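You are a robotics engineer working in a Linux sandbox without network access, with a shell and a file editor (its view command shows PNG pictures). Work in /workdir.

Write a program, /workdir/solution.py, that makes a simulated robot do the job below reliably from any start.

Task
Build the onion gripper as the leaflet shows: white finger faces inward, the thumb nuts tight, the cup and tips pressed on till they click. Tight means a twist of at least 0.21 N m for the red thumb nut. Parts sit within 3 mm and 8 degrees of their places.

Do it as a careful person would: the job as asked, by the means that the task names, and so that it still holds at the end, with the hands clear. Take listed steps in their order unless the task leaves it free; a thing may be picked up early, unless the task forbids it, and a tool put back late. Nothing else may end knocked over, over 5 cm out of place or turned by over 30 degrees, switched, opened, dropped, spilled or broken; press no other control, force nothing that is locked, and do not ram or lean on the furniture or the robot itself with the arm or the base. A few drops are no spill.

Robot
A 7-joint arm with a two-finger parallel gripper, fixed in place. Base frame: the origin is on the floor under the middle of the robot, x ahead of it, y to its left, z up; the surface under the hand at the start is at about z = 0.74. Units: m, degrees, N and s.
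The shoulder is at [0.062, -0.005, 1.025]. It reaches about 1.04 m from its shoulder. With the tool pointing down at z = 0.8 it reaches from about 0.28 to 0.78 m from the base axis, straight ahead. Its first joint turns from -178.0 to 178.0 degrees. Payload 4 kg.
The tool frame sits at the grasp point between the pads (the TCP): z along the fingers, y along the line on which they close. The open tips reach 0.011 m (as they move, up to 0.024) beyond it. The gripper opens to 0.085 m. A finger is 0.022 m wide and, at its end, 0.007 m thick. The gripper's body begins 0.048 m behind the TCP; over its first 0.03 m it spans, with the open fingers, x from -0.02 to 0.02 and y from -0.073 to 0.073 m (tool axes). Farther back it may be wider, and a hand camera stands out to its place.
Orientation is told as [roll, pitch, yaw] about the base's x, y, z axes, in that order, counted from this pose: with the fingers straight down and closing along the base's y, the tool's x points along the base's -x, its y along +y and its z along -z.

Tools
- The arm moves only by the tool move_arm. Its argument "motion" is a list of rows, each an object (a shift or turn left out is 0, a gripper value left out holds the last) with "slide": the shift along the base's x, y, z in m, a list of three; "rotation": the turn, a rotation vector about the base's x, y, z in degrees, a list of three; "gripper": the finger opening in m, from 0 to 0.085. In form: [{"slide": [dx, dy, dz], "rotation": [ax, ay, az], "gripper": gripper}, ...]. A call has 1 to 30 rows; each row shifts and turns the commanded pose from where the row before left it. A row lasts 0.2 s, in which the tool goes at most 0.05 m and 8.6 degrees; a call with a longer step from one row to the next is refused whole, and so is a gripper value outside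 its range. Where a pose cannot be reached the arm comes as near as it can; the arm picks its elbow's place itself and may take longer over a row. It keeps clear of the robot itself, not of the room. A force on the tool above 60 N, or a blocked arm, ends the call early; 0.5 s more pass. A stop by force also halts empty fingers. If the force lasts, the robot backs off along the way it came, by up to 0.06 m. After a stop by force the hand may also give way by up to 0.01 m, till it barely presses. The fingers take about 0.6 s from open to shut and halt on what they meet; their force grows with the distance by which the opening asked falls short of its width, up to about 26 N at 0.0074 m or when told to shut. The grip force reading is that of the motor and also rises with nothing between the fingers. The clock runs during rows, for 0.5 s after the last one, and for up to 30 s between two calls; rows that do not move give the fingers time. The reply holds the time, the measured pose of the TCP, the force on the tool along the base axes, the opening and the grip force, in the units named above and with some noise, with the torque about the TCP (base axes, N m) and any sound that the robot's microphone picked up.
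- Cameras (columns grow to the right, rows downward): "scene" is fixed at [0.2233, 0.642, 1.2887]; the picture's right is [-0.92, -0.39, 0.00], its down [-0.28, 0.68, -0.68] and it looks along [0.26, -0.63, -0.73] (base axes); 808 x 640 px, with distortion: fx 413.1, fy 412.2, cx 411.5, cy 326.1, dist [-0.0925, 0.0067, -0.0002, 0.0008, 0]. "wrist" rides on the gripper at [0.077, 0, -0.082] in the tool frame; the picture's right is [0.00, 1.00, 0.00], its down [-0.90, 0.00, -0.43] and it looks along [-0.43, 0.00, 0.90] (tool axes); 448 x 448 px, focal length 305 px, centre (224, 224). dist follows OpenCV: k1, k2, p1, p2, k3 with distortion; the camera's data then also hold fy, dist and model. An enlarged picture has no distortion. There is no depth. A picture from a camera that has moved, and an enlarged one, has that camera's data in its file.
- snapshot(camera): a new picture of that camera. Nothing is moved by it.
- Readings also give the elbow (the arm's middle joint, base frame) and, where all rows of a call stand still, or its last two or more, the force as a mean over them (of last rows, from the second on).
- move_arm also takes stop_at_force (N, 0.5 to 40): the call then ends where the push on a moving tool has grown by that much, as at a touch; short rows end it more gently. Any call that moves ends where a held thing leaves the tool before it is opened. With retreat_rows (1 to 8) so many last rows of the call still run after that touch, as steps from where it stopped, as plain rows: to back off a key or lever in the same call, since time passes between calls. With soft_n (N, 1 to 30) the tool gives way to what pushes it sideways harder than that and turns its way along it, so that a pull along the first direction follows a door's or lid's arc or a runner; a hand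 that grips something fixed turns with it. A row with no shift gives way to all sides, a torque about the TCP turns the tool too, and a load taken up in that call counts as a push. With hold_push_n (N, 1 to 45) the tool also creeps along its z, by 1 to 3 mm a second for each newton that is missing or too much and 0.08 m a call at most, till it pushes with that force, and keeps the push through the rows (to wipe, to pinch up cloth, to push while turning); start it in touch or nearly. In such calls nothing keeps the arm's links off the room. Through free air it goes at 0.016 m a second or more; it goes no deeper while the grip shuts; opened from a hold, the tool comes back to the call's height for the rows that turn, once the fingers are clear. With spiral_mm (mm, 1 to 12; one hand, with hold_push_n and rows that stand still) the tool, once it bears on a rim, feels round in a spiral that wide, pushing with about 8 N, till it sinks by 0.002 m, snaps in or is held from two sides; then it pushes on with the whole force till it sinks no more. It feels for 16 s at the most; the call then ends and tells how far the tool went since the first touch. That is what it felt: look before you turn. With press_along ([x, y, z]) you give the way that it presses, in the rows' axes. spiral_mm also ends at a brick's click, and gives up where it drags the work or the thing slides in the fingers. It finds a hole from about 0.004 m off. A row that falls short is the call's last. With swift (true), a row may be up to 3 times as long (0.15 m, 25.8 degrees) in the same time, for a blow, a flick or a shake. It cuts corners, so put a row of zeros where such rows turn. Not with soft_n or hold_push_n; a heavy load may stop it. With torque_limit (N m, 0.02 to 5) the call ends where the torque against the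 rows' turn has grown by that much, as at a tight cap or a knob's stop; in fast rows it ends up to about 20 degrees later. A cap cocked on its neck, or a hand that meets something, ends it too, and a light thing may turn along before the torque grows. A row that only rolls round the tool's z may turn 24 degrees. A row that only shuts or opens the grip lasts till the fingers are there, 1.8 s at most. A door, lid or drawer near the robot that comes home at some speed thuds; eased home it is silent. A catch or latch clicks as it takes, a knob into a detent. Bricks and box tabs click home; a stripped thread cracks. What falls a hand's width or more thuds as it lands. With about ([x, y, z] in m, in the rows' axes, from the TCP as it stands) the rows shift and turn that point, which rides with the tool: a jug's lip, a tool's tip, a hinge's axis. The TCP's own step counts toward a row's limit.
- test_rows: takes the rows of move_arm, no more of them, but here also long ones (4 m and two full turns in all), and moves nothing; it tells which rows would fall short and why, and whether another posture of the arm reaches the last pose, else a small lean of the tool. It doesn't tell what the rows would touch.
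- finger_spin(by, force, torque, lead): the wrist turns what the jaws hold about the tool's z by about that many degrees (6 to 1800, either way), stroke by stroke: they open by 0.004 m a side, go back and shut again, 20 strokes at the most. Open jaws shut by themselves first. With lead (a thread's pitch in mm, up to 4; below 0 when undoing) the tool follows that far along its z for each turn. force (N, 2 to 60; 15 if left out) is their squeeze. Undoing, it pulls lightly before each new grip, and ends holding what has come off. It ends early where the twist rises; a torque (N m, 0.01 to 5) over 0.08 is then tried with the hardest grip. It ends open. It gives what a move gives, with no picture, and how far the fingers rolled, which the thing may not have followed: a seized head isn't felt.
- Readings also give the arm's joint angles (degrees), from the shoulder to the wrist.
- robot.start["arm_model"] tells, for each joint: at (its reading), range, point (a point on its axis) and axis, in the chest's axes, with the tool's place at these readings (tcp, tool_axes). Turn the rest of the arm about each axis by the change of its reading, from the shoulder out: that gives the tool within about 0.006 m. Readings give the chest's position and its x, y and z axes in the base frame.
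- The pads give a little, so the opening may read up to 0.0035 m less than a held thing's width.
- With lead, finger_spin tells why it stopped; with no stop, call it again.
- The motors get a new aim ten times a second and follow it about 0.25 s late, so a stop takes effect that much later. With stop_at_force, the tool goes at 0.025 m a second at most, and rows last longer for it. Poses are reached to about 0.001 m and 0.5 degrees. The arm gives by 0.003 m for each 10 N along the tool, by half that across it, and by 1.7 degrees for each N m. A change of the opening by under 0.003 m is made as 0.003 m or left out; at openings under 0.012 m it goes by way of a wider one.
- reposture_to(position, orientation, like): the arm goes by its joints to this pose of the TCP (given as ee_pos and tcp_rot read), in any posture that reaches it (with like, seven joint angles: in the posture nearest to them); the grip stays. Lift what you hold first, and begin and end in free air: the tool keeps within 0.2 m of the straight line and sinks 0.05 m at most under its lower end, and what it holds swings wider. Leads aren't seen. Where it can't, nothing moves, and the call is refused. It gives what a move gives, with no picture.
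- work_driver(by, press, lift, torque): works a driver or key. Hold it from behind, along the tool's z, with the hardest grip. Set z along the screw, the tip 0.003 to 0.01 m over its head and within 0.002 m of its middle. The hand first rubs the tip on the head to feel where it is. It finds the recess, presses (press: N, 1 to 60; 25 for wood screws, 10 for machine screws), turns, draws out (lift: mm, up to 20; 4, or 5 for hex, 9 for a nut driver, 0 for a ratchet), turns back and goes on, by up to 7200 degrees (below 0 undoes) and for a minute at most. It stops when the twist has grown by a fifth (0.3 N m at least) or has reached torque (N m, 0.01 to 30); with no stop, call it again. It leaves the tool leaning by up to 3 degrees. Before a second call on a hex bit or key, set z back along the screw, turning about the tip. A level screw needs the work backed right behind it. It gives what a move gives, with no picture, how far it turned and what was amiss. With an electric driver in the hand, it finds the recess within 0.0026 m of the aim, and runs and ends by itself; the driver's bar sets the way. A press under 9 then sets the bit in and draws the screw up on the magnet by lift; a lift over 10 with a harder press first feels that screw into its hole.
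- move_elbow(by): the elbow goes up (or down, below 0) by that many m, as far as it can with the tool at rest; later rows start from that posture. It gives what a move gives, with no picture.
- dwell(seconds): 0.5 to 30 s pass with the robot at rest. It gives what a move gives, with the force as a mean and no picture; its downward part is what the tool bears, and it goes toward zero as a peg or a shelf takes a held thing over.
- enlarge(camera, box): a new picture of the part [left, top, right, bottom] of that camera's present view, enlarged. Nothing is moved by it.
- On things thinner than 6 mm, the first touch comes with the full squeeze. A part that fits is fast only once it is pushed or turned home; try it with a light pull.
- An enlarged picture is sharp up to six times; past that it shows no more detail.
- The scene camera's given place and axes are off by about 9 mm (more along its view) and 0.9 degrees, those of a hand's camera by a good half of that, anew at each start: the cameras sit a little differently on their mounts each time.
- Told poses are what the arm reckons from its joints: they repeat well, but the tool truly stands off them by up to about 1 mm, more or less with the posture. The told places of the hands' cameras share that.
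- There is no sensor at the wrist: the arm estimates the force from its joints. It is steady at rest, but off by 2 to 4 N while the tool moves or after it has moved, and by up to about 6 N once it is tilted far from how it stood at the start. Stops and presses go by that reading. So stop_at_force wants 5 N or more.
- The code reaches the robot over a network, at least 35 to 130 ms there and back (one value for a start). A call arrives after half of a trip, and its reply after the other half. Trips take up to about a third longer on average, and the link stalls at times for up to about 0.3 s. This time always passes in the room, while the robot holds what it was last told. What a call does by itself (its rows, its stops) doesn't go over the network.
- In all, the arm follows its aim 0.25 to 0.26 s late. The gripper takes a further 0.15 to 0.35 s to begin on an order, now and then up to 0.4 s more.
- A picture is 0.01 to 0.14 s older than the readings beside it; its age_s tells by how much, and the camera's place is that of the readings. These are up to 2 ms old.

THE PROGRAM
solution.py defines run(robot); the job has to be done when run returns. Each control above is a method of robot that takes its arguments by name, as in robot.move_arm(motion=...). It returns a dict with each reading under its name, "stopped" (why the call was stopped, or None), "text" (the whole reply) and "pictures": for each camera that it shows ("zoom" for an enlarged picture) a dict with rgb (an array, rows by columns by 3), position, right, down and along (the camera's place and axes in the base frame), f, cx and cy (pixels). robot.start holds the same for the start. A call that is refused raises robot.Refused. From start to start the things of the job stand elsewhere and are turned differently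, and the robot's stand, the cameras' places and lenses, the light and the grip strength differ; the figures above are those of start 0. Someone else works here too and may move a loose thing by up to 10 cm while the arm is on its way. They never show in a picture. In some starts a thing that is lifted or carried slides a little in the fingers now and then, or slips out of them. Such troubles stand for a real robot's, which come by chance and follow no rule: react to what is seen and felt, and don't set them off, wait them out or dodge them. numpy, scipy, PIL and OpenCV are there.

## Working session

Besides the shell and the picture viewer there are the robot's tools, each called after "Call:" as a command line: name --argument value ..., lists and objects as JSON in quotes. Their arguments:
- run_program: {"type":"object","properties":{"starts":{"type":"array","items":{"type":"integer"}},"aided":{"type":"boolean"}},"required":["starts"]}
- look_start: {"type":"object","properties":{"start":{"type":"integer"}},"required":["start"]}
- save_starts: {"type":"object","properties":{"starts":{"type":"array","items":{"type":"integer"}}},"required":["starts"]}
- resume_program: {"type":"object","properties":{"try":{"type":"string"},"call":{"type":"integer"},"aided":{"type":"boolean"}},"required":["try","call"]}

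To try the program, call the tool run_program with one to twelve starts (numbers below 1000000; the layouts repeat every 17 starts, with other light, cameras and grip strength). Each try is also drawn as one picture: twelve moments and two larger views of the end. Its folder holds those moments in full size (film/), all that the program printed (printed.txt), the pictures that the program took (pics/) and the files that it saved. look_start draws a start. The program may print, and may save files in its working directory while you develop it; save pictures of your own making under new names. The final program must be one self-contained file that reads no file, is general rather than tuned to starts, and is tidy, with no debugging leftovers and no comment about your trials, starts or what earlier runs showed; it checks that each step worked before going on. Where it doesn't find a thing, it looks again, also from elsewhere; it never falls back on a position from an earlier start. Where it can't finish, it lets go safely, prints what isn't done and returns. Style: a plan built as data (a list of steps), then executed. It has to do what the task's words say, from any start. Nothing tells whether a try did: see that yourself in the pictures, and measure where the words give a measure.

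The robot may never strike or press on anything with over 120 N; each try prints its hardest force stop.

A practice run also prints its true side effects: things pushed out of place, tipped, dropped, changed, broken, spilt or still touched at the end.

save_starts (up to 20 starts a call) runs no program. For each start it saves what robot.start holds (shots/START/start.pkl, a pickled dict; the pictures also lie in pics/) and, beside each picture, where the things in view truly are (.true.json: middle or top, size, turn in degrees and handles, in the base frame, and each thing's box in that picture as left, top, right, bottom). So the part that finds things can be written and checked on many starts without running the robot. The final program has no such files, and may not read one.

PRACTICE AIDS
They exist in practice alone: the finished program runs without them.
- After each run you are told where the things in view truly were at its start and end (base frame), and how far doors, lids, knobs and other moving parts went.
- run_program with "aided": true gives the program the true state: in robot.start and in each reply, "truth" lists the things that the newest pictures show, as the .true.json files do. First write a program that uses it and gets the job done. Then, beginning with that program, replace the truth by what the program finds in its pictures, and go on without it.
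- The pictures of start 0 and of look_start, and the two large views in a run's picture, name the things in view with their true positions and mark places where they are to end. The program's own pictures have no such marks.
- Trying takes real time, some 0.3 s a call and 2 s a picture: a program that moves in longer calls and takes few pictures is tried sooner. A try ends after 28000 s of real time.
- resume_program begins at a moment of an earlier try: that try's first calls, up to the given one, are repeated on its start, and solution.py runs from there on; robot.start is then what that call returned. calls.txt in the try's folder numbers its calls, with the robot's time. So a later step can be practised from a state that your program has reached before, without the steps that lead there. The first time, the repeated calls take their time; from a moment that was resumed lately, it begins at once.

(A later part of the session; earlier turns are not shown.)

View /workdir/pics/a.png

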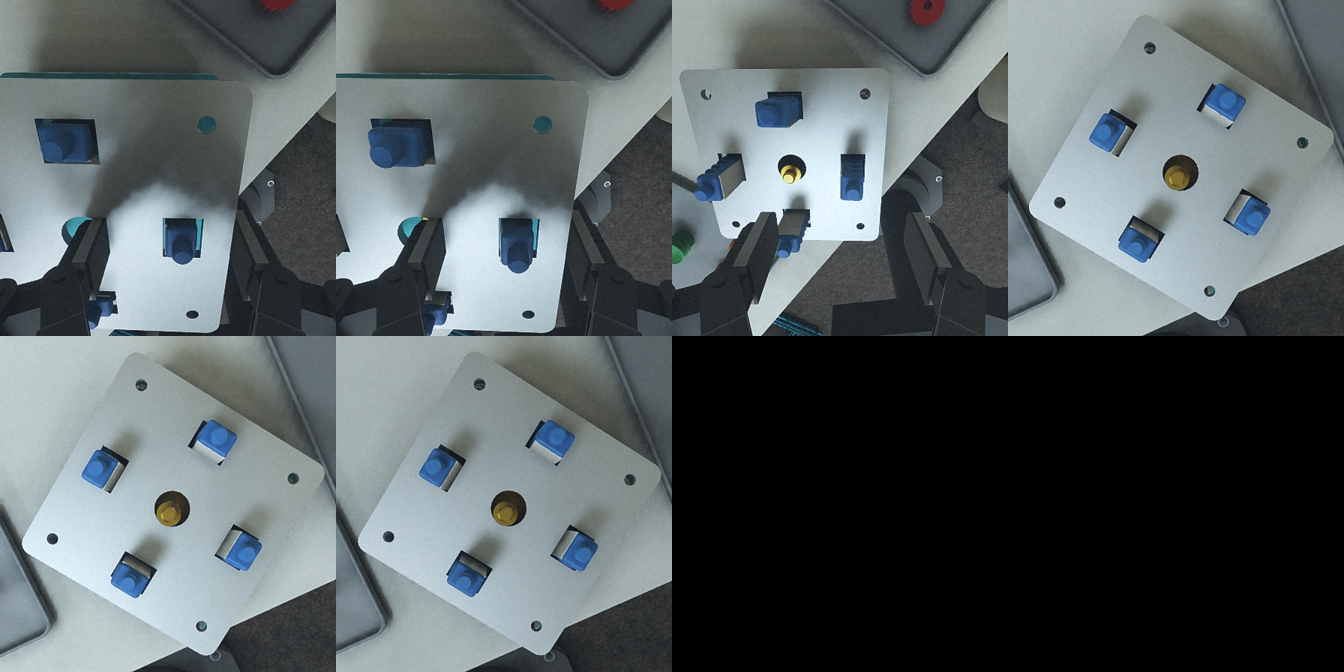

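```bash
cd /workdir; md5sum solution.py dev/final.py; ls dev; cat dev/h_build.py
```

```text
60a1c407a3237fc464ce0af8d2f86cfa  solution.py
60a1c407a3237fc464ce0af8d2f86cfa  dev/final.py
__pycache__
a_head.py
b_shapes.py
build.py
c_vision.py
cfg.txt
d_seek.py
dbg.py
e_arm.py
ed.py
f_bench.py
final.py
g_grips.py
h_build.py
head.py
hook_drop.py
hook_face.py
m13.pkl
old1
old2
old3
old4
old5
old6
plist.py
show.py
slots
sol_dev.py
stats.py
t1.py
t10.py
t11.py
t12.py
t13.py
t14.py
t15.py
t16.py
t17.py
t18.py
t19.py
t2.py
t20.py
t21.py
t22.py
t23.py
t24.py
t25.py
t26.py
t27.py
t28.py
t29.py
t3.py
t30.py
t31.py
t32.py
t33.py
t4.py
t5.py
t6.py
t7.py
t8.py
t9.py

# ---------------------------------------------------------------- the work

@dataclass
class Step:
    name: str
    method: str
    kind: Kind
    seat: np.ndarray              # the part's pose after the step, in the palm's frame
    entry: float = 0              # how far above the seat it meets its hole or its pin, in mm
    pin: Thing = None             # what it goes onto, if that stands out of the plate


THREAD = 6                        # a nut's thread starts this many mm above its seat; its pitch is 1 mm
NUT_ROOM = 0.034                  # the opening between two strokes
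TIGHT = 0.21                      # N m
TRIES = 6                         # for each step


def room_opening(kind):
    return (kind.width + (9 if kind is PLATE else 14)) * MM


def hand_points(kind):
    return surface_points(gripper_solids(room_opening(kind)))


def is_tight(twists):
    """Whether the twists read at each step of 5 degrees show a tight nut, with room for the readings' noise.

    Either the twist is far above what is asked, or it was above that and the hand has turned on by 60 degrees.
    A weak grip slips over the nut's ribs then, with the most twist that it can give.
    """
    earlier = [np.mean(twists[k:k + 3]) for k in range(len(twists) - 14)]
    return sum(twists[-3:]) / 3 > TIGHT + 0.17 or max(earlier, default=0) > TIGHT + 0.03


class Builder:
    """Takes the parts one by one and fits them."""

    def __init__(self, robot):
        self.arm = Arm(robot)
        self.bench = Bench(robot, self.arm)
        self.setbacks = (Setback, robot.Refused)
        self.source = None            # where the held part was taken
        self.tried = []               # the grips tried in this step
        self.rails = None             # the plate's pose on its rails
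        self.drawn = False            # whether it has been drawn along them

    # ------------------------------------------------------------ taking a part

    def retry_cost(self, tool):
        """Makes a grip dearer if one like it has been tried at that place."""
        return 30 * sum(apart(tool, old) < 0.02 and abs(wrap(hand_yaw(tool) - hand_yaw(old), 180)) < 40
                        for old in self.tried)

    def seat_tool(self, step, grip, points):
        """The best pose of the tool for putting a part that is held so on its seat, and its cost."""
        seat = self.bench.palm @ step.seat
        yaws = [0] if step.kind is FINGER else range(0, 360, step.kind.period or 15)
        others = [] if step.kind is PLATE else self.bench.obstacles(with_palm=False)
        tools = [seat @ standing(0, 0, 0, yaw) @ grip for yaw in yaws]
        costs = [awkwardness(tool, self.bench.carry_height(step.kind), points, others) for tool in tools]
        return tools[int(np.argmin(costs))], min(costs)

    def choose_grip(self, step, near=None):
        """The upright part and the grip that are the easiest to take and to put in place; rather one near that pose."""
        bench, kind = self.bench, step.kind
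        things = [thing for thing in bench.known(kind)
                  if bench.stands(thing) or (kind is PLATE and lean_of(thing.pose) < 12)]
        height, points = bench.carry_height(kind), hand_points(kind)
        least, choice = np.inf, None
        for tilt_cost, group in grips(kind):
            placing = {}
            for thing in things if tilt_cost < least else ():
                others = [other for other in bench.obstacles() if other is not thing]
                detour = 15 if near is not None and apart(thing.pose, near) > 0.03 else 0
                for k, grip in enumerate(group):
                    tool = thing.pose @ grip
                    cost = tilt_cost + detour + self.retry_cost(tool) + awkwardness(tool, height, points, others)
                    if cost >= least:
                        continue
                    key = k if kind is FINGER else 0
                    if key not in placing:
                        placing[key] = self.seat_tool(step, grip, points)[1]
                    if cost + placing[key] < least:
                        least, choice = cost + placing[key], (thing, grip)
        return choice

    def fetch(self, step):
        """Takes a part of the step's kind; first stands up what has fallen, if it is needed or in the way."""
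        bench = self.bench
        for _ in range(8):
            wanted = bench.find(step.kind)
            in_the_way = [thing for thing in bench.loose if bench.over_palm(thing.middle())]
            choice = self.choose_grip(step)
            if step.kind is PLATE and self.shift_plate(wanted[0], choice):
                continue
            if choice and all(thing is choice[0] for thing in in_the_way):
                return self.take(step, *choice)
            self.stand_up(in_the_way or wanted)
        raise Setback('no %s could be brought into reach' % step.kind.name)

    def take(self, step, thing, grip):
        """Grips a part where it stands, and lifts it."""
        arm, bench, kind = self.arm, self.bench, step.kind
        height = bench.carry_height(kind)
        for _ in range(4):
            arm.travel(lifted(thing.pose @ grip, height), height, room_opening(kind))
            bench.refresh(bench.snapshot(), thing.pose[:2, 3], 0.11)
            choice = self.choose_grip(step, thing.pose)
            if not choice:
                raise Setback('the %s is no longer where it was seen' % kind.name)
            thing, grip = choice
            if (apart(lifted(thing.pose @ grip, height), arm.tool) < 0.02
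                    and np.linalg.norm(turn_between(thing.pose @ grip, arm.tool)) < 35):
                break

        def drawn_back(distance):
            tool = thing.pose @ grip
            return tool @ frame((0, 0, -distance * MM)) if kind is PLATE else shifted(tool, z=distance * MM)

        sights = []
        self.watch(thing, sights, 0.6)
        if kind is FINGER and not bench.faces_right(thing.pose):
            thing.pose, thing.studied = turned_round(thing.pose), [view for view, _ in sights]
            raise Setback('the finger faces the other way')
        above = drawn_back(kind.height - kind.tips + 10)
        arm.must_follow(straight(arm.aim, lifted(above, arm.aim[2, 3])))
        arm.must_follow(straight(arm.aim, above, 0.02))
        self.watch(thing, sights, 0.45)
        earlier = sum(apart(thing.pose @ grip, old) < 0.02 for old in self.tried)
        self.tried.append(thing.pose @ grip)
        if kind is PLATE:
            for aside in (0, 0.7, -0.7):
                arm.settle(drawn_back(13) @ frame((aside * MM, 0, 0)), 0.35 * MM)
                short = self.descend(drawn_back(0) @ frame((aside * MM, 0, 0)))
                if short < (1 if bench.stands(thing) else 7):
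                    break
            else:
                raise Setback('the hand met something beside the plate')
        else:
            over_rim = max(0, (TRAY_RIM - TRAY_FLOOR) / MM + 1.5 - kind.tips) if earlier else 0
            short = self.descend(drawn_back(over_rim + 1))
            if short > 4:
                raise Setback('the hand met something beside the %s' % kind.name)
            self.watch(thing, sights, 0.3)
            arm.settle(drawn_back(over_rim + (short and short + 2)), 0.5 * MM)
        self.close_on(thing)
        pose = arm.held.pose
        if kind is not PLATE:
            pose[1, 3] = 0
        twist = hand_yaw(inverse(pose))
        arm.held.pose = pose @ standing(0, 0, 0, wrap(twist, 90) if kind.period else twist)
        self.source = arm.tool @ arm.held.pose
        if self.check_held(just_gripped=True) < 0.6 and earlier < 2:
            arm.held = None
            raise Setback('the %s is not gripped squarely' % kind.name)
        arm.must_follow(straight(arm.aim, shifted(arm.aim, z=0.015), 0.008))

    def descend(self, tool):
        """Goes down to the pose by feel; tells by how many mm it was stopped short."""
        if self.arm.move(tool, 0.004, stop_at_force=7):
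            return 0.0
        note('descent stopped', np.round(offset(tool, self.arm.tool), 2))
        return max(0.0, self.arm.tool[2, 3] - tool[2, 3]) / MM

    def close_on(self, thing):
        arm, bench = self.arm, self.bench
        width = arm.grip(0.0)
        note('gripped', thing.kind.name, width, arm.reply['finger_force'], 'lean', round(tilt_of(arm.tool), 1))
        bench.loose.remove(thing)
        bench.places.append(thing.middle())
        if width < 0.5 * thing.kind.width * MM:
            raise Setback('the %s was missed' % thing.kind.name)
        arm.held, self.source = Thing(thing.kind, inverse(arm.tool) @ thing.pose), thing.pose

    def shift_plate(self, plate, choice):
        """Shifts the plate if it leans or lies too far off for a good grip; tells whether it had to."""
        if self.bench.stands(plate):
            self.rails = plate.pose
            near = any(reachable(shifted(plate.pose @ plate_grip(yaw, 0, 4), z=0.035)) for yaw in range(0, 360, 90))
            if not choice or not (near or self.drawn):
                self.draw_nearer(plate)
                return True
        elif not choice:
            self.lay_level(plate)
            return True
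        return False

    def draw_nearer(self, plate):
        """Hooks the shut fingers into one of the plate's windows and draws it along its rails."""
        arm, bench = self.arm, self.bench
        row = np.mean([nut.pose[:3, 3] for nut in bench.find(NUT)], 0)
        way = 90 * round(bearing(carry(inverse(plate.pose), row)) / 90)
        if heading(yaw_of(plate.pose) + way) @ (SHOULDER - plate.pose[:3, 3]) < 0:
            way += 180
        hook = standing(0, 0, 0, way) @ hand((0.054, 0, 0.001), 0, 25) @ frame((0.011, 0, -tip_reach(0)))
        arm.travel(shifted(plate.pose @ hook, z=0.07), bench.carry_height(), WIDE_OPEN)
        self.watch(plate, [], 0.6)
        arm.grip(0.0)
        arm.settle(shifted(plate.pose @ hook, z=0.012))
        pull = heading(yaw_of(plate.pose) + way)
        self.drawn = self.descend(plate.pose @ hook) < 2
        if self.drawn:
            arm.move(shifted(arm.aim, *(0.055 * pull)), 0.005, stop_at_force=15)
        arm.move(arm.aim @ frame((0, 0, -0.03)), 0.01)
        note('drawn', self.drawn)
        bench.survey(plate.pose[:2, 3], PLATE)

    def watch(self, thing, sights, least):
        """Takes one more close view of a part that stands still, and fits its pose to all of them."""
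        kind = thing.kind
        view = self.bench.close_up(kind, thing.pose).behind(self.bench.screens(thing.pose))
        freedom = np.array([5, 5, 2, 0, 0, 10 if kind.period else 0])
        pose, agreement = fit([view], kind.shape, thing.pose, freedom, (4, 2, 0.8))
        if agreement < (min(least, 0.4) if thing.studied else least):
            note('watch', 'ABCD'[len(sights)], kind.name, 'agreement', round(agreement, 2))
            self.bench.loose.remove(thing)
            raise Setback('the %s does not stand as it seemed to' % kind.name)
        sights.append((view, find_edges(view, kind.shape, pose, 0.6)))
        thing.pose = solve_pose(sights, thing.pose, freedom * [1, 1, 1 if len(sights) > 1 else 0, 1, 1, 1])
        note('watch', 'ABCD'[len(sights) - 1], kind.name, np.round(thing.pose[:3, 3] / MM, 1), round(yaw_of(thing.pose), 1), 'single', np.round((pose[:3, 3] - thing.pose[:3, 3]) / MM, 1), round(agreement, 2))

    def check_held(self, just_gripped=False):
        """Looks how the part sits in the hand, and returns the agreement.

        The grip may have shifted it sideways, and carrying downwards.
        """
        held = self.arm.held
        kind = held.kind
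        view = self.bench.close_up(kind, self.arm.tool @ held.pose, past_held=False)
        guess = view.tool @ held.pose
        closing = np.abs(held.pose[1, :2]) > 0.7
        sideways, down = (2, 0) if just_gripped else (0.4, 5)
        freedom = [*np.where(closing, 0.3, sideways), down, *np.where(closing, down / 5, 0), 1.5 if kind.period else 0]
        if kind is PLATE:
            freedom = [2, 2, 3, 3, 3, 1]
        pose, agreement = fit([view], kind.shape, guess, freedom, (4, 2, 0.8))
        note('held', kind.name, np.round(offset(guess, pose), 2), round(agreement, 2), self.arm.opening)
        if agreement < 0.75 and not just_gripped:
            guesses = [shifted(guess, z=-slide * MM) for slide in np.arange(5, kind.height - kind.tips - 2, 5)]
            slid, better = best_fit([view], kind.shape, guesses, freedom, (4, 2, 0.8))
            note('   slid', np.round(offset(guess, slid), 2), round(better, 2))
            if better > agreement + 0.1:
                pose, agreement = slid, better
        if agreement > 0.5:
            held.pose = inverse(view.tool) @ pose
        elif not just_gripped:
            raise Setback('the %s has shifted in the hand' % kind.name)
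        return agreement

    # ------------------------------------------------------------ parts that have fallen

    def plan_move(self, thing, spots, margin):
        """The cheapest way to take a part and set it down on one of the spots: the move and the part's last pose."""
        bench, kind = self.bench, thing.kind
        points = hand_points(kind)
        others = [other for other in bench.obstacles() if other is not thing]
        area = bench.kit_area(np.zeros(2), thing.middle())

        def has_room(tool, least):
            if not (reachable(tool) and reachable(shifted(tool, z=0.035)) and 60 < winding(tool) < 300
                    and depth_in(area, (wrist_of(tool) + SHOULDER)[None, :2])[0] > -0.03):
                return False
            placed = carry(tool, points)
            return placed[points[:, 2] < -0.03, 2].min() > bench.table + 0.02 and clearance(placed, others) > least

        def can_go_on(pose):
            return lean_of(pose) < 45 or any(has_room(move.tool, 0.006) for move in turning_moves(Thing(kind, pose))[:6]
                                             if move.turns)

        hopeless = set()
        for move in sorted(turning_moves(thing), key=lambda move: move.cost + self.retry_cost(move.tool) / 10):
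            end = tuple(np.round((move.rest @ inverse(move.held))[2, :3], 1)) + (round(move.rest[2, 2], 1),)
            if end in hopeless or not has_room(move.tool, margin):
                continue
            for spot in spots:
                poses = [standing(*spot, yaw) @ move.rest for yaw in range(0, 360, 15)]
< truncated lines 345-476 >
...))
            return bench.palm @ seat
        raise Setback('the place for the %s was not seen well' % kind.name)

    def gap_to(self, seat):
        """How far the held part is above the seat, in mm."""
        return ((self.arm.tool @ self.arm.held.pose)[2, 3] - seat[2, 3]) / MM

    def lower(self, seat, gap, slack=3):
        """Lowers the held part till it rests at that many mm above the seat, or by the slack higher."""
        arm = self.arm
        arm.move(shifted(arm.aim, z=(gap - 3 - self.gap_to(seat)) * MM), 0.002, stop_at_force=7)
        note('down', np.round(((arm.tool @ arm.held.pose)[:3, 3] - seat[:3, 3]) / MM, 2), arm.force, bool(arm.stopped))
        for width in (2, 4):
            if self.gap_to(seat) < gap + slack:
                return
            arm.feel_in(8, width)
            note('felt', np.round(((arm.tool @ arm.held.pose)[:3, 3] - seat[:3, 3]) / MM, 2), arm.force, arm.stopped)
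        if self.gap_to(seat) > gap + slack:
            raise Setback('the %s did not go in' % arm.held.kind.name)

    def let_go(self):
        arm = self.arm
        kind, arm.held = arm.held.kind, None
        arm.grip(arm.opening + 6 * MM if kind is PLATE else room_opening(kind))
        arm.must_follow(straight(arm.aim, within_reach(shifted(arm.aim, z=(kind.height - kind.tips + 12) * MM)), 0.01))

    def sits(self, kind, seat):
        """Looks whether the part sits on its seat; in doubt, from three sides."""
        bench = self.bench

        def shown_by(views, aside, least):
            freedom = [aside, aside, 3, 0, 0, 5 if kind.period else 0]
            pose, agreement = fit(views, kind.shape, seat, freedom, (2 + 2 * aside, 3, 1.5, 0.8))
            note('confirm', kind.name, np.round((inverse(seat) @ pose)[:3, 3] / MM, 2), round(yaw_of(inverse(seat) @ pose), 1), round(agreement, 2))
            return agreement > least and abs(pose[2, 3] - seat[2, 3]) < 0.003 and apart(pose, seat) < 0.005

        there = (shown_by([bench.close_up(kind, seat).behind(bench.screens(seat))], 0.5, 0.6)
                 or shown_by(bench.views_round(kind, seat), 2, 0.5))
        return there and (kind is not FINGER or bench.faces_right(seat))

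    def set_down(self, step):
        """Lowers a part into its pocket or onto its stud."""
        seat = self.bring(step)
        self.lower(seat, 0, max(3, step.entry / 6))
        self.let_go()
        if not self.sits(step.kind, seat):
            raise Setback('the %s does not sit in its place' % step.kind.name)
        self.bench.fitted.append(Thing(step.kind, inverse(self.bench.palm) @ seat))

    def slide_on(self, step):
        """Threads the plate onto the fingers as far as the hand can go with it, and lets it slide on."""
        arm = self.arm
        seat = self.bring(step)
        for gap in (50, 44):
            arm.move(shifted(seat @ inverse(arm.held.pose), z=gap * MM), 0.002, stop_at_force=7)
            note('lowered', round(self.gap_to(seat), 1), arm.force, arm.stopped)
            if self.gap_to(seat) > gap + 2:
                raise Setback('the plate did not go over the fingers')
            self.check_held()
        self.let_go()
        arm.must_follow(straight(arm.aim, within_reach(shifted(arm.aim, z=0.03))))
        self.bench.fitted.append(Thing(PLATE, inverse(self.bench.palm) @ seat))

    def bed_down(self, step):
        """Looks whether the plate lies on the sleeves; if it has caught, rubs it down at its highest corner."""
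        arm, bench = self.arm, self.bench
        layer = bench.top_layer()
        seat = bench.palm @ layer.pose
        for attempt in range(4):
            view = bench.look_down(seat[:2, 3], 0.11) if attempt else bench.snapshot()
            pose, agreement = best_of(bench.fit_top_layer(view, bench.palm, [3, 3, 10, 3, 3, 2], (6, 3, 1.5, 0.8), gap)
                                      for gap in (0, 0.009, 0.018, 0.03))
            note('confirm plate', np.round(offset(seat, pose), 2), round(agreement, 2))
            spots = carry(pose, fourfold(np.array([40, 40, PLATE.height]) * MM))
            if agreement > 0.6 and spots[:, 2].max() < seat[2, 3] + (PLATE.height + 4) * MM:
                layer.pose = inverse(bench.palm) @ standing(*pose[:2, 3], seat[2, 3], yaw_of(pose))
                return
            highest = spots[np.argsort(-spots[:, 2])[(attempt - 1) % 2]]
            if attempt and agreement > 0.5 and self.touch(highest, seat[2, 3] + PLATE.height * MM):
                arm.follow([shifted(arm.aim, *(0.002 * heading(angle))) for angle in range(0, 720, 45)], hold_push_n=8)
        raise Setback('the plate does not lie on the sleeves')

    def touch(self, point, lowest):
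        """Sets the shut fingers on a point that may give way down to the lowest height; tells whether they met it."""
        arm, bench = self.arm, self.bench
        points, others = surface_points(gripper_solids(0)), bench.obstacles(with_palm=False)
        tools = [hand((*point[:2], lowest + 0.006), yaw, lean) @ frame((0, 0, -tip_reach(0)))
                 for lean in (0, 6, 12) for yaw in range(0, 360, 15)]
        tool = min(tools, key=lambda tool: tilt_of(tool) + awkwardness(tool, bench.carry_height(), points, others))
        arm.travel(shifted(tool, z=point[2] - lowest + 0.008), bench.carry_height(), 0.0)
        return not arm.move(shifted(tool, z=-0.016), 0.002, stop_at_force=7)

    def stroke_for(self, seat):
        """The tool's pose on the seated nut from which the longest clockwise stroke begins, and its angle."""
        points = surface_points(gripper_solids(NUT_ROOM))
        others = self.bench.obstacles(with_palm=False)
        others = [thing for thing in others if apart(thing.pose, seat) > 0.01]
        direction = bearing(seat[:3, 3] - SHOULDER)
        for lean in (0, 4, 7, 10):
            tools = [standing(*seat[:3, 3], direction + wind) @ shifted(grip_on(NUT, 0, lean), z=0.0055)
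                     for wind in range(45, 316, 15)]
            best, run = (0, None), 0
            for tool in tools:
                run = run + 1 if reachable(tool) and clearance(carry(tool, points), others) > 0.001 else 0
                best = max(best, (run - 1, tool), key=lambda stroke: stroke[0])
            if best[0] >= 6 or (lean == 10 and best[0] >= 3):
                return best[1], best[0] // 3 * 45
        raise Setback('there is no room to turn the nut')

    def turn_down(self, step):
        """Turns the nut that sits on its stud down, stroke by stroke, till it is tight."""
        arm, bench = self.arm, self.bench
        nut = min((thing for thing in bench.fitted if thing.kind is NUT), key=lambda nut: apart(nut.pose, step.seat))
        nut.pose[2, 3] = step.seat[2, 3]
        seat = bench.palm @ nut.pose
        first, angle = self.stroke_for(seat)
        centre = seat[:3, 3] if tilt_of(first) > 1 else None
        note('stroke', angle, tilt_of(first), winding(first))
        arm.travel(shifted(first, z=(THREAD + 16) * MM), bench.carry_height(), NUT_ROOM)
        if self.descend(shifted(first, z=(THREAD - 2) * MM)) > 2:
            raise Setback('the hand met something beside the nut')

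        def go_back():
            start = shifted(first, z=max(0, THREAD - 2 - turned / 360) * MM)
            arm.grip(NUT_ROOM)
            arm.twist(winding(start) - winding(arm.aim), centre)
            arm.settle(start, 0.6 * MM)

        def grip_anew():
            go_back()
            if arm.grip(0.0) < 0.02:
                raise Setback('the nut is not on its stud')

        def twist_after_a_step():
            arm.twist(-5, centre)
            return arm.reply['moment'][2]

        turned, free_run = 0, 360 * THREAD - 20
        while turned < free_run - 10:
            grip_anew()
            before, push = winding(arm.tool), {'hold_push_n': 4} if turned < 200 else {}
            arm.twist(-min(angle, free_run - turned), centre, torque_limit=0.4, **push)
            turned += max(before - winding(arm.tool), 10)
            note('turned', round(turned), np.round((arm.tool[:3, 3] - first[:3, 3]) / MM, 1), arm.opening, arm.force, arm.reply['moment'][2], (arm.stopped or '')[:20])
        go_back()
        tare = np.mean([twist_after_a_step() for _ in range(9)][1:])
        twists = []
        while not is_tight(twists):
            if len(twists) > 150:
                note('loose', np.round(twists, 2).tolist())
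                raise Setback('the nut did not get tight')
            if len(twists) % (angle // 5) == 0:
                grip_anew()
            twists.append(twist_after_a_step() - tare)
        note('tighten', round(tare, 2), np.round(twists, 2).tolist(), arm.opening)
        arm.grip(NUT_ROOM)
        arm.must_follow(straight(arm.aim, shifted(arm.aim, z=0.022), 0.01))
        if not self.sits(NUT, seat):
            raise Setback('the nut is not down on the plate')

    def push(self, depth):
        """Pushes down in short steps, till a click is heard, the force is high or the hand has sunk by that many mm."""
        arm = self.arm
        lowest = arm.tool[2, 3] - depth * MM
        for _ in range(15):
            if arm.clicked or arm.force[2] > 36 or arm.tool[2, 3] < lowest:
                break
            arm.move(shifted(arm.aim, z=-0.0025))
            note('push', arm.force[2], round((arm.tool[2, 3] - lowest) / MM - depth, 1), arm.clicked)
        arm.move(arm.tool)

    def press_on(self, step):
        """Sets the part on its nipple and presses it till it clicks, or till the pads slide on it."""
        arm = self.arm
        arm.clicked = False
        seat = self.bring(step)
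        self.lower(seat, 1)
        self.push(self.gap_to(seat) + 3)
        self.let_go()
        if not (arm.clicked or self.sits(step.kind, seat)):
            raise Setback('the %s does not sit in its place' % step.kind.name)
        self.bench.fitted.append(Thing(step.kind, inverse(self.bench.palm) @ seat))

    def press_home(self, step):
        """If the part has not clicked yet, presses on its top with the shut fingers."""
        arm, bench = self.arm, self.bench
        top = carry(bench.palm @ bench.fitted[-1].pose, [0, 0, step.kind.height * MM])
        if not arm.clicked and self.touch(top, top[2]):
            self.push(5)
            arm.must_follow(straight(arm.aim, within_reach(shifted(arm.aim, z=0.03)), 0.01))
        if not arm.clicked:
            raise Setback('the %s did not click' % step.kind.name)

    # ------------------------------------------------------------ running the plan

    def get_ready(self, step):
        """Finds the palm, checks the camera on it, and looks round the nuts for the parts too pale to see from afar."""
        bench = self.bench = Bench(self.arm.robot, self.arm)
        bench.find_palm()
        bench.calibrate()
        bench.glance(np.mean([nut.pose[:2, 3] for nut in bench.find(NUT)], 0))

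    def free_hand(self, kind):
        """Sets down what the hand holds where it was taken, opens it and lifts it clear."""
        arm, bench = self.arm, self.bench
        arm.aim = arm.tool.copy()
        if arm.held:
            self.put_down(self.source, bench.carry_height())
        elif 0.003 < arm.opening < room_opening(kind) - 0.008:
            arm.grip(arm.opening + 0.007)
        arm.move(lifted(arm.aim, bench.carry_height() + 0.03), 0.02)

    def recover(self, step):
        """After a setback: frees the hand and looks at all that is near; tells whether the step is done after all."""
        arm, bench, kind = self.arm, self.bench, step.kind
        last, held = arm.tool[:3, 3] if arm.held_at is None else arm.held_at, arm.held
        self.free_hand(kind)
        if kind is PALM:
            return False
        if bench.over_palm(last):
            bench.palm_near(bench.palm[:2, 3])
            if not held and step.entry and self.sits(kind, bench.palm @ step.seat):
                bench.fitted.append(Thing(kind, step.seat.copy()))
                return True
        bench.survey(self.source[:2, 3] if held else last[:2], kind)
        return False

    def perform(self, step):
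        """Does a step, with some more tries after a setback; tells whether it is done."""
        self.tried = []
        for attempt in range(TRIES):
            try:
                if not (attempt and self.recover(step)):
                    self.arm.held_at = None
                    getattr(self, step.method)(step)
                return True
            except self.setbacks as setback:
                note('SETBACK', step.name, setback, np.round(self.arm.tool[:3, 3], 3))
                print('%s: %s' % (step.name, setback))
        return False

    def stand_clear(self, kind):
        """Frees the hand at the end; a part that can't be carried back is lowered by feel where it is."""
        arm = self.arm
        for attempt in range(3):
            try:
                if attempt and arm.held:
                    self.descend(shifted(arm.aim, z=self.bench.table - arm.aim[2, 3]))
                    self.let_go()
                return self.free_hand(kind)
            except self.setbacks as setback:
                print('letting go: %s' % setback)


# ---------------------------------------------------------------- the plan

def seat_at(x, y, z, yaw=0.0):
    return standing(x * MM, y * MM, z * MM, yaw)


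def nut_steps(name, x, y):
    return [Step(name + ' on', 'set_down', NUT, seat_at(x, y, 56 + THREAD), 6, Thing(STUD, seat_at(x, y, 0))),
            Step(name + ' tight', 'turn_down', NUT, seat_at(x, y, 56))]


def push_fit_steps(name, kind, seat, entry, pin):
    return [Step(name + ' on', 'press_on', kind, seat, entry, pin), Step(name + ' clicked', 'press_home', kind, seat)]


POCKETS = [(50, 0, -90), (0, 50, 0), (-50, 0, 90), (0, -50, 180)]     # these yaws turn the white faces inward
PLAN = [
    Step('palm found', 'get_ready', PALM, seat_at(0, 0, 0)),
    Step('stem in', 'set_down', STEM, seat_at(0, 0, 24), 12),
    *(Step('sleeve %d on' % k, 'set_down', SLEEVE, seat_at(x, y, 36), 32) for k, (x, y) in enumerate(CORNERS, 1)),
    *(Step('finger %d in' % k, 'set_down', FINGER, seat_at(x, y, 24, yaw), 12)
      for k, (x, y, yaw) in enumerate(POCKETS, 1)),
    Step('plate on', 'slide_on', PLATE, seat_at(0, 0, 50), 69),
    Step('plate down', 'bed_down', PLATE, seat_at(0, 0, 50)),
    *(step for k, (x, y) in enumerate(CORNERS[::2] + CORNERS[1::2], 1) for step in nut_steps('nut %d' % k, x, y)),
    *push_fit_steps('cup', CUP, seat_at(0, 0, 78), 8, Thing(STEM_TOP, seat_at(0, 0, 24))),
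    *(step for k, (x, y, yaw) in enumerate(POCKETS, 1) for step in push_fit_steps(
        'tip %d' % k, TIP, seat_at(x, y, 109.5), 8.5, Thing(FINGER_TOP, seat_at(x, y, 24, yaw)))),
]


def run(robot):
    builder, left = Builder(robot), list(PLAN)
    while left and builder.perform(left[0]):
        left.pop(0)
    builder.stand_clear((left or PLAN)[0].kind)
    print('Not done: ' + ', '.join(step.name for step in left) if left else 'The onion gripper is built.')
```

```bash
cd /workdir; sed -n 340,480p dev/h_build.py
```

```text
        plans = [(cost(plate.pose @ grip) + cost(rest @ grip) / 2, grip, rest) for grip in options for rest in rests]
        least, *plan = min(plans, key=lambda plan: plan[0], default=[np.inf])
        if least == np.inf:
            raise Setback('there is no way to take the plate')
        return plan

    def lay_level(self, plate):
        """Takes the plate, however it leans, through two opposite windows and lays it back on its rails."""
        arm, bench = self.arm, self.bench
        grip, rest = self.plan_levelling(plate)
        note('lay level', np.round(plate.middle(), 3), 'lean', round(lean_of(plate.pose)), 'tool', round(tilt_of(plate.pose @ grip)), round(winding(plate.pose @ grip)), 'grip', round(tilt_of(grip)), '->', round(winding(rest @ grip)))
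        self.tried.append(plate.pose @ grip)
        arm.travel(plate.pose @ shifted(grip, z=0.04), bench.carry_height() + 0.02, WIDE_OPEN)
        sights = []
        for distance in (0.02, 0.012):
            self.watch(plate, sights, 0.4)
            arm.settle(plate.pose @ shifted(grip, z=distance))
        if self.descend(plate.pose @ grip) > 3:
            raise Setback('the hand met something beside the plate')
        self.close_on(plate)
        arm.must_follow(straight(arm.aim, within_reach(shifted(arm.aim, z=0.04)), 0.008))
        self.put_down(rest, bench.carry_height() + 0.02)
        bench.survey(rest[:2, 3], PLATE)

    def put_down(self, pose, height):
        """Carries the held part to the pose, sets it down by feel and lets it go."""
        arm = self.arm
        tool = pose @ inverse(arm.held.pose)
        arm.travel(shifted(tool, z=0.02), height)
        arm.move(shifted(tool, z=-0.015), 0.002, stop_at_force=7)
        self.let_go()

    # ------------------------------------------------------------ fitting a part

    def sight_pin(self, step):
        """How far the pin that the part goes onto stands from where it is expected."""
        kind, guess = step.pin.kind, self.bench.palm @ step.pin.pose
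        view = self.bench.close_up(kind, guess).behind(self.bench.screens(guess))
        guesses = [nudged(guess, [x, y, 0, 0, 0, 0]) for x, y in ((0, 0), (2, 0), (-2, 0), (0, 2), (0, -2))]
        freedom = [1.5, 1.5, 0, 0, 0, 2 if kind.period else 0]
        pose, agreement = best_fit([view], kind.shape, guesses, freedom, (2, 1, 0.6))
        note('pin', np.round((pose[:3, 3] - guess[:3, 3]) / MM, 2), round(agreement, 2))
        return pose[:3, 3] - guess[:3, 3] if agreement > 0.5 else None

    def bring(self, step):
        """Fetches a part and brings it to just above where it enters; returns the part's pose at the seat."""
        arm, bench, kind = self.arm, self.bench, step.kind
        self.fetch(step)
        height = bench.carry_height(kind)

        def above(distance):
            return shifted(bench.palm @ seat @ inverse(arm.held.pose), z=distance * MM)

        for _ in range(4):
            tool, cost = self.seat_tool(step, inverse(arm.held.pose), hand_points(kind))
            if cost == np.inf:
                raise Setback('the %s cannot be put in place as it is held' % kind.name)
            seat = inverse(bench.palm) @ standing(*(bench.palm @ step.seat)[:3, 3], yaw_of(tool @ arm.held.pose))
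            arm.travel(lifted(tool @ frame((0, -0.12 if kind is PLATE else 0, 0)), height), height)
            if bench.track_palm() > 0.01:
                continue
            hover = above(step.entry + 12 + max(kind.tips, 0) / 5) @ frame((0, 0, -0.022 if step.pin else 0))
            arm.must_follow(straight(arm.aim, lifted(hover, arm.aim[2, 3])))
            arm.must_follow(straight(arm.aim, hover, 0.02) + [hover])
            self.check_held()
            shift = self.sight_pin(step) if step.pin else None
            if shift is not None:
                seat = inverse(bench.palm) @ shifted(bench.palm @ seat, *shift)
            elif kind is not PLATE and bench.track_palm() > 0.004:
                continue
            arm.settle(above(step.entry + 3))
            note('settled', np.round((arm.tool[:3, 3] - above(0)[:3, 3]) / MM, 2), np.round(turn_between(above(0), arm.tool), 2))
            return bench.palm @ seat
        raise Setback('the place for the %s was not seen well' % kind.name)

    def gap_to(self, seat):
        """How far the held part is above the seat, in mm."""
        return ((self.arm.tool @ self.arm.held.pose)[2, 3] - seat[2, 3]) / MM

    def lower(self, seat, gap, slack=3):
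        """Lowers the held part till it rests at that many mm above the seat, or by the slack higher."""
        arm = self.arm
        arm.move(shifted(arm.aim, z=(gap - 3 - self.gap_to(seat)) * MM), 0.002, stop_at_force=7)
        note('down', np.round(((arm.tool @ arm.held.pose)[:3, 3] - seat[:3, 3]) / MM, 2), arm.force, bool(arm.stopped))
        for width in (2, 4):
            if self.gap_to(seat) < gap + slack:
                return
            arm.feel_in(8, width)
            note('felt', np.round(((arm.tool @ arm.held.pose)[:3, 3] - seat[:3, 3]) / MM, 2), arm.force, arm.stopped)
        if self.gap_to(seat) > gap + slack:
            raise Setback('the %s did not go in' % arm.held.kind.name)

    def let_go(self):
        arm = self.arm
        kind, arm.held = arm.held.kind, None
        arm.grip(arm.opening + 6 * MM if kind is PLATE else room_opening(kind))
        arm.must_follow(straight(arm.aim, within_reach(shifted(arm.aim, z=(kind.height - kind.tips + 12) * MM)), 0.01))

    def sits(self, kind, seat):
        """Looks whether the part sits on its seat; in doubt, from three sides."""
        bench = self.bench

        def shown_by(views, aside, least):
            freedom = [aside, aside, 3, 0, 0, 5 if kind.period else 0]
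            pose, agreement = fit(views, kind.shape, seat, freedom, (2 + 2 * aside, 3, 1.5, 0.8))
            note('confirm', kind.name, np.round((inverse(seat) @ pose)[:3, 3] / MM, 2), round(yaw_of(inverse(seat) @ pose), 1), round(agreement, 2))
            return agreement > least and abs(pose[2, 3] - seat[2, 3]) < 0.003 and apart(pose, seat) < 0.005

        there = (shown_by([bench.close_up(kind, seat).behind(bench.screens(seat))], 0.5, 0.6)
                 or shown_by(bench.views_round(kind, seat), 2, 0.5))
        return there and (kind is not FINGER or bench.faces_right(seat))

    def set_down(self, step):
        """Lowers a part into its pocket or onto its stud."""
        seat = self.bring(step)
        self.lower(seat, 0, max(3, step.entry / 6))
        self.let_go()
        if not self.sits(step.kind, seat):
            raise Setback('the %s does not sit in its place' % step.kind.name)
        self.bench.fitted.append(Thing(step.kind, inverse(self.bench.palm) @ seat))

    def slide_on(self, step):
        """Threads the plate onto the fingers as far as the hand can go with it, and lets it slide on."""
        arm = self.arm
        seat = self.bring(step)
        for gap in (50, 44):
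            arm.move(shifted(seat @ inverse(arm.held.pose), z=gap * MM), 0.002, stop_at_force=7)
            note('lowered', round(self.gap_to(seat), 1), arm.force, arm.stopped)
            if self.gap_to(seat) > gap + 2:
                raise Setback('the plate did not go over the fingers')
            self.check_held()
        self.let_go()
        arm.must_follow(straight(arm.aim, within_reach(shifted(arm.aim, z=0.03))))
        self.bench.fitted.append(Thing(PLATE, inverse(self.bench.palm) @ seat))

    def bed_down(self, step):
        """Looks whether the plate lies on the sleeves; if it has caught, rubs it down at its highest corner."""
        arm, bench = self.arm, self.bench
        layer = bench.top_layer()
        seat = bench.palm @ layer.pose
        for attempt in range(4):
```

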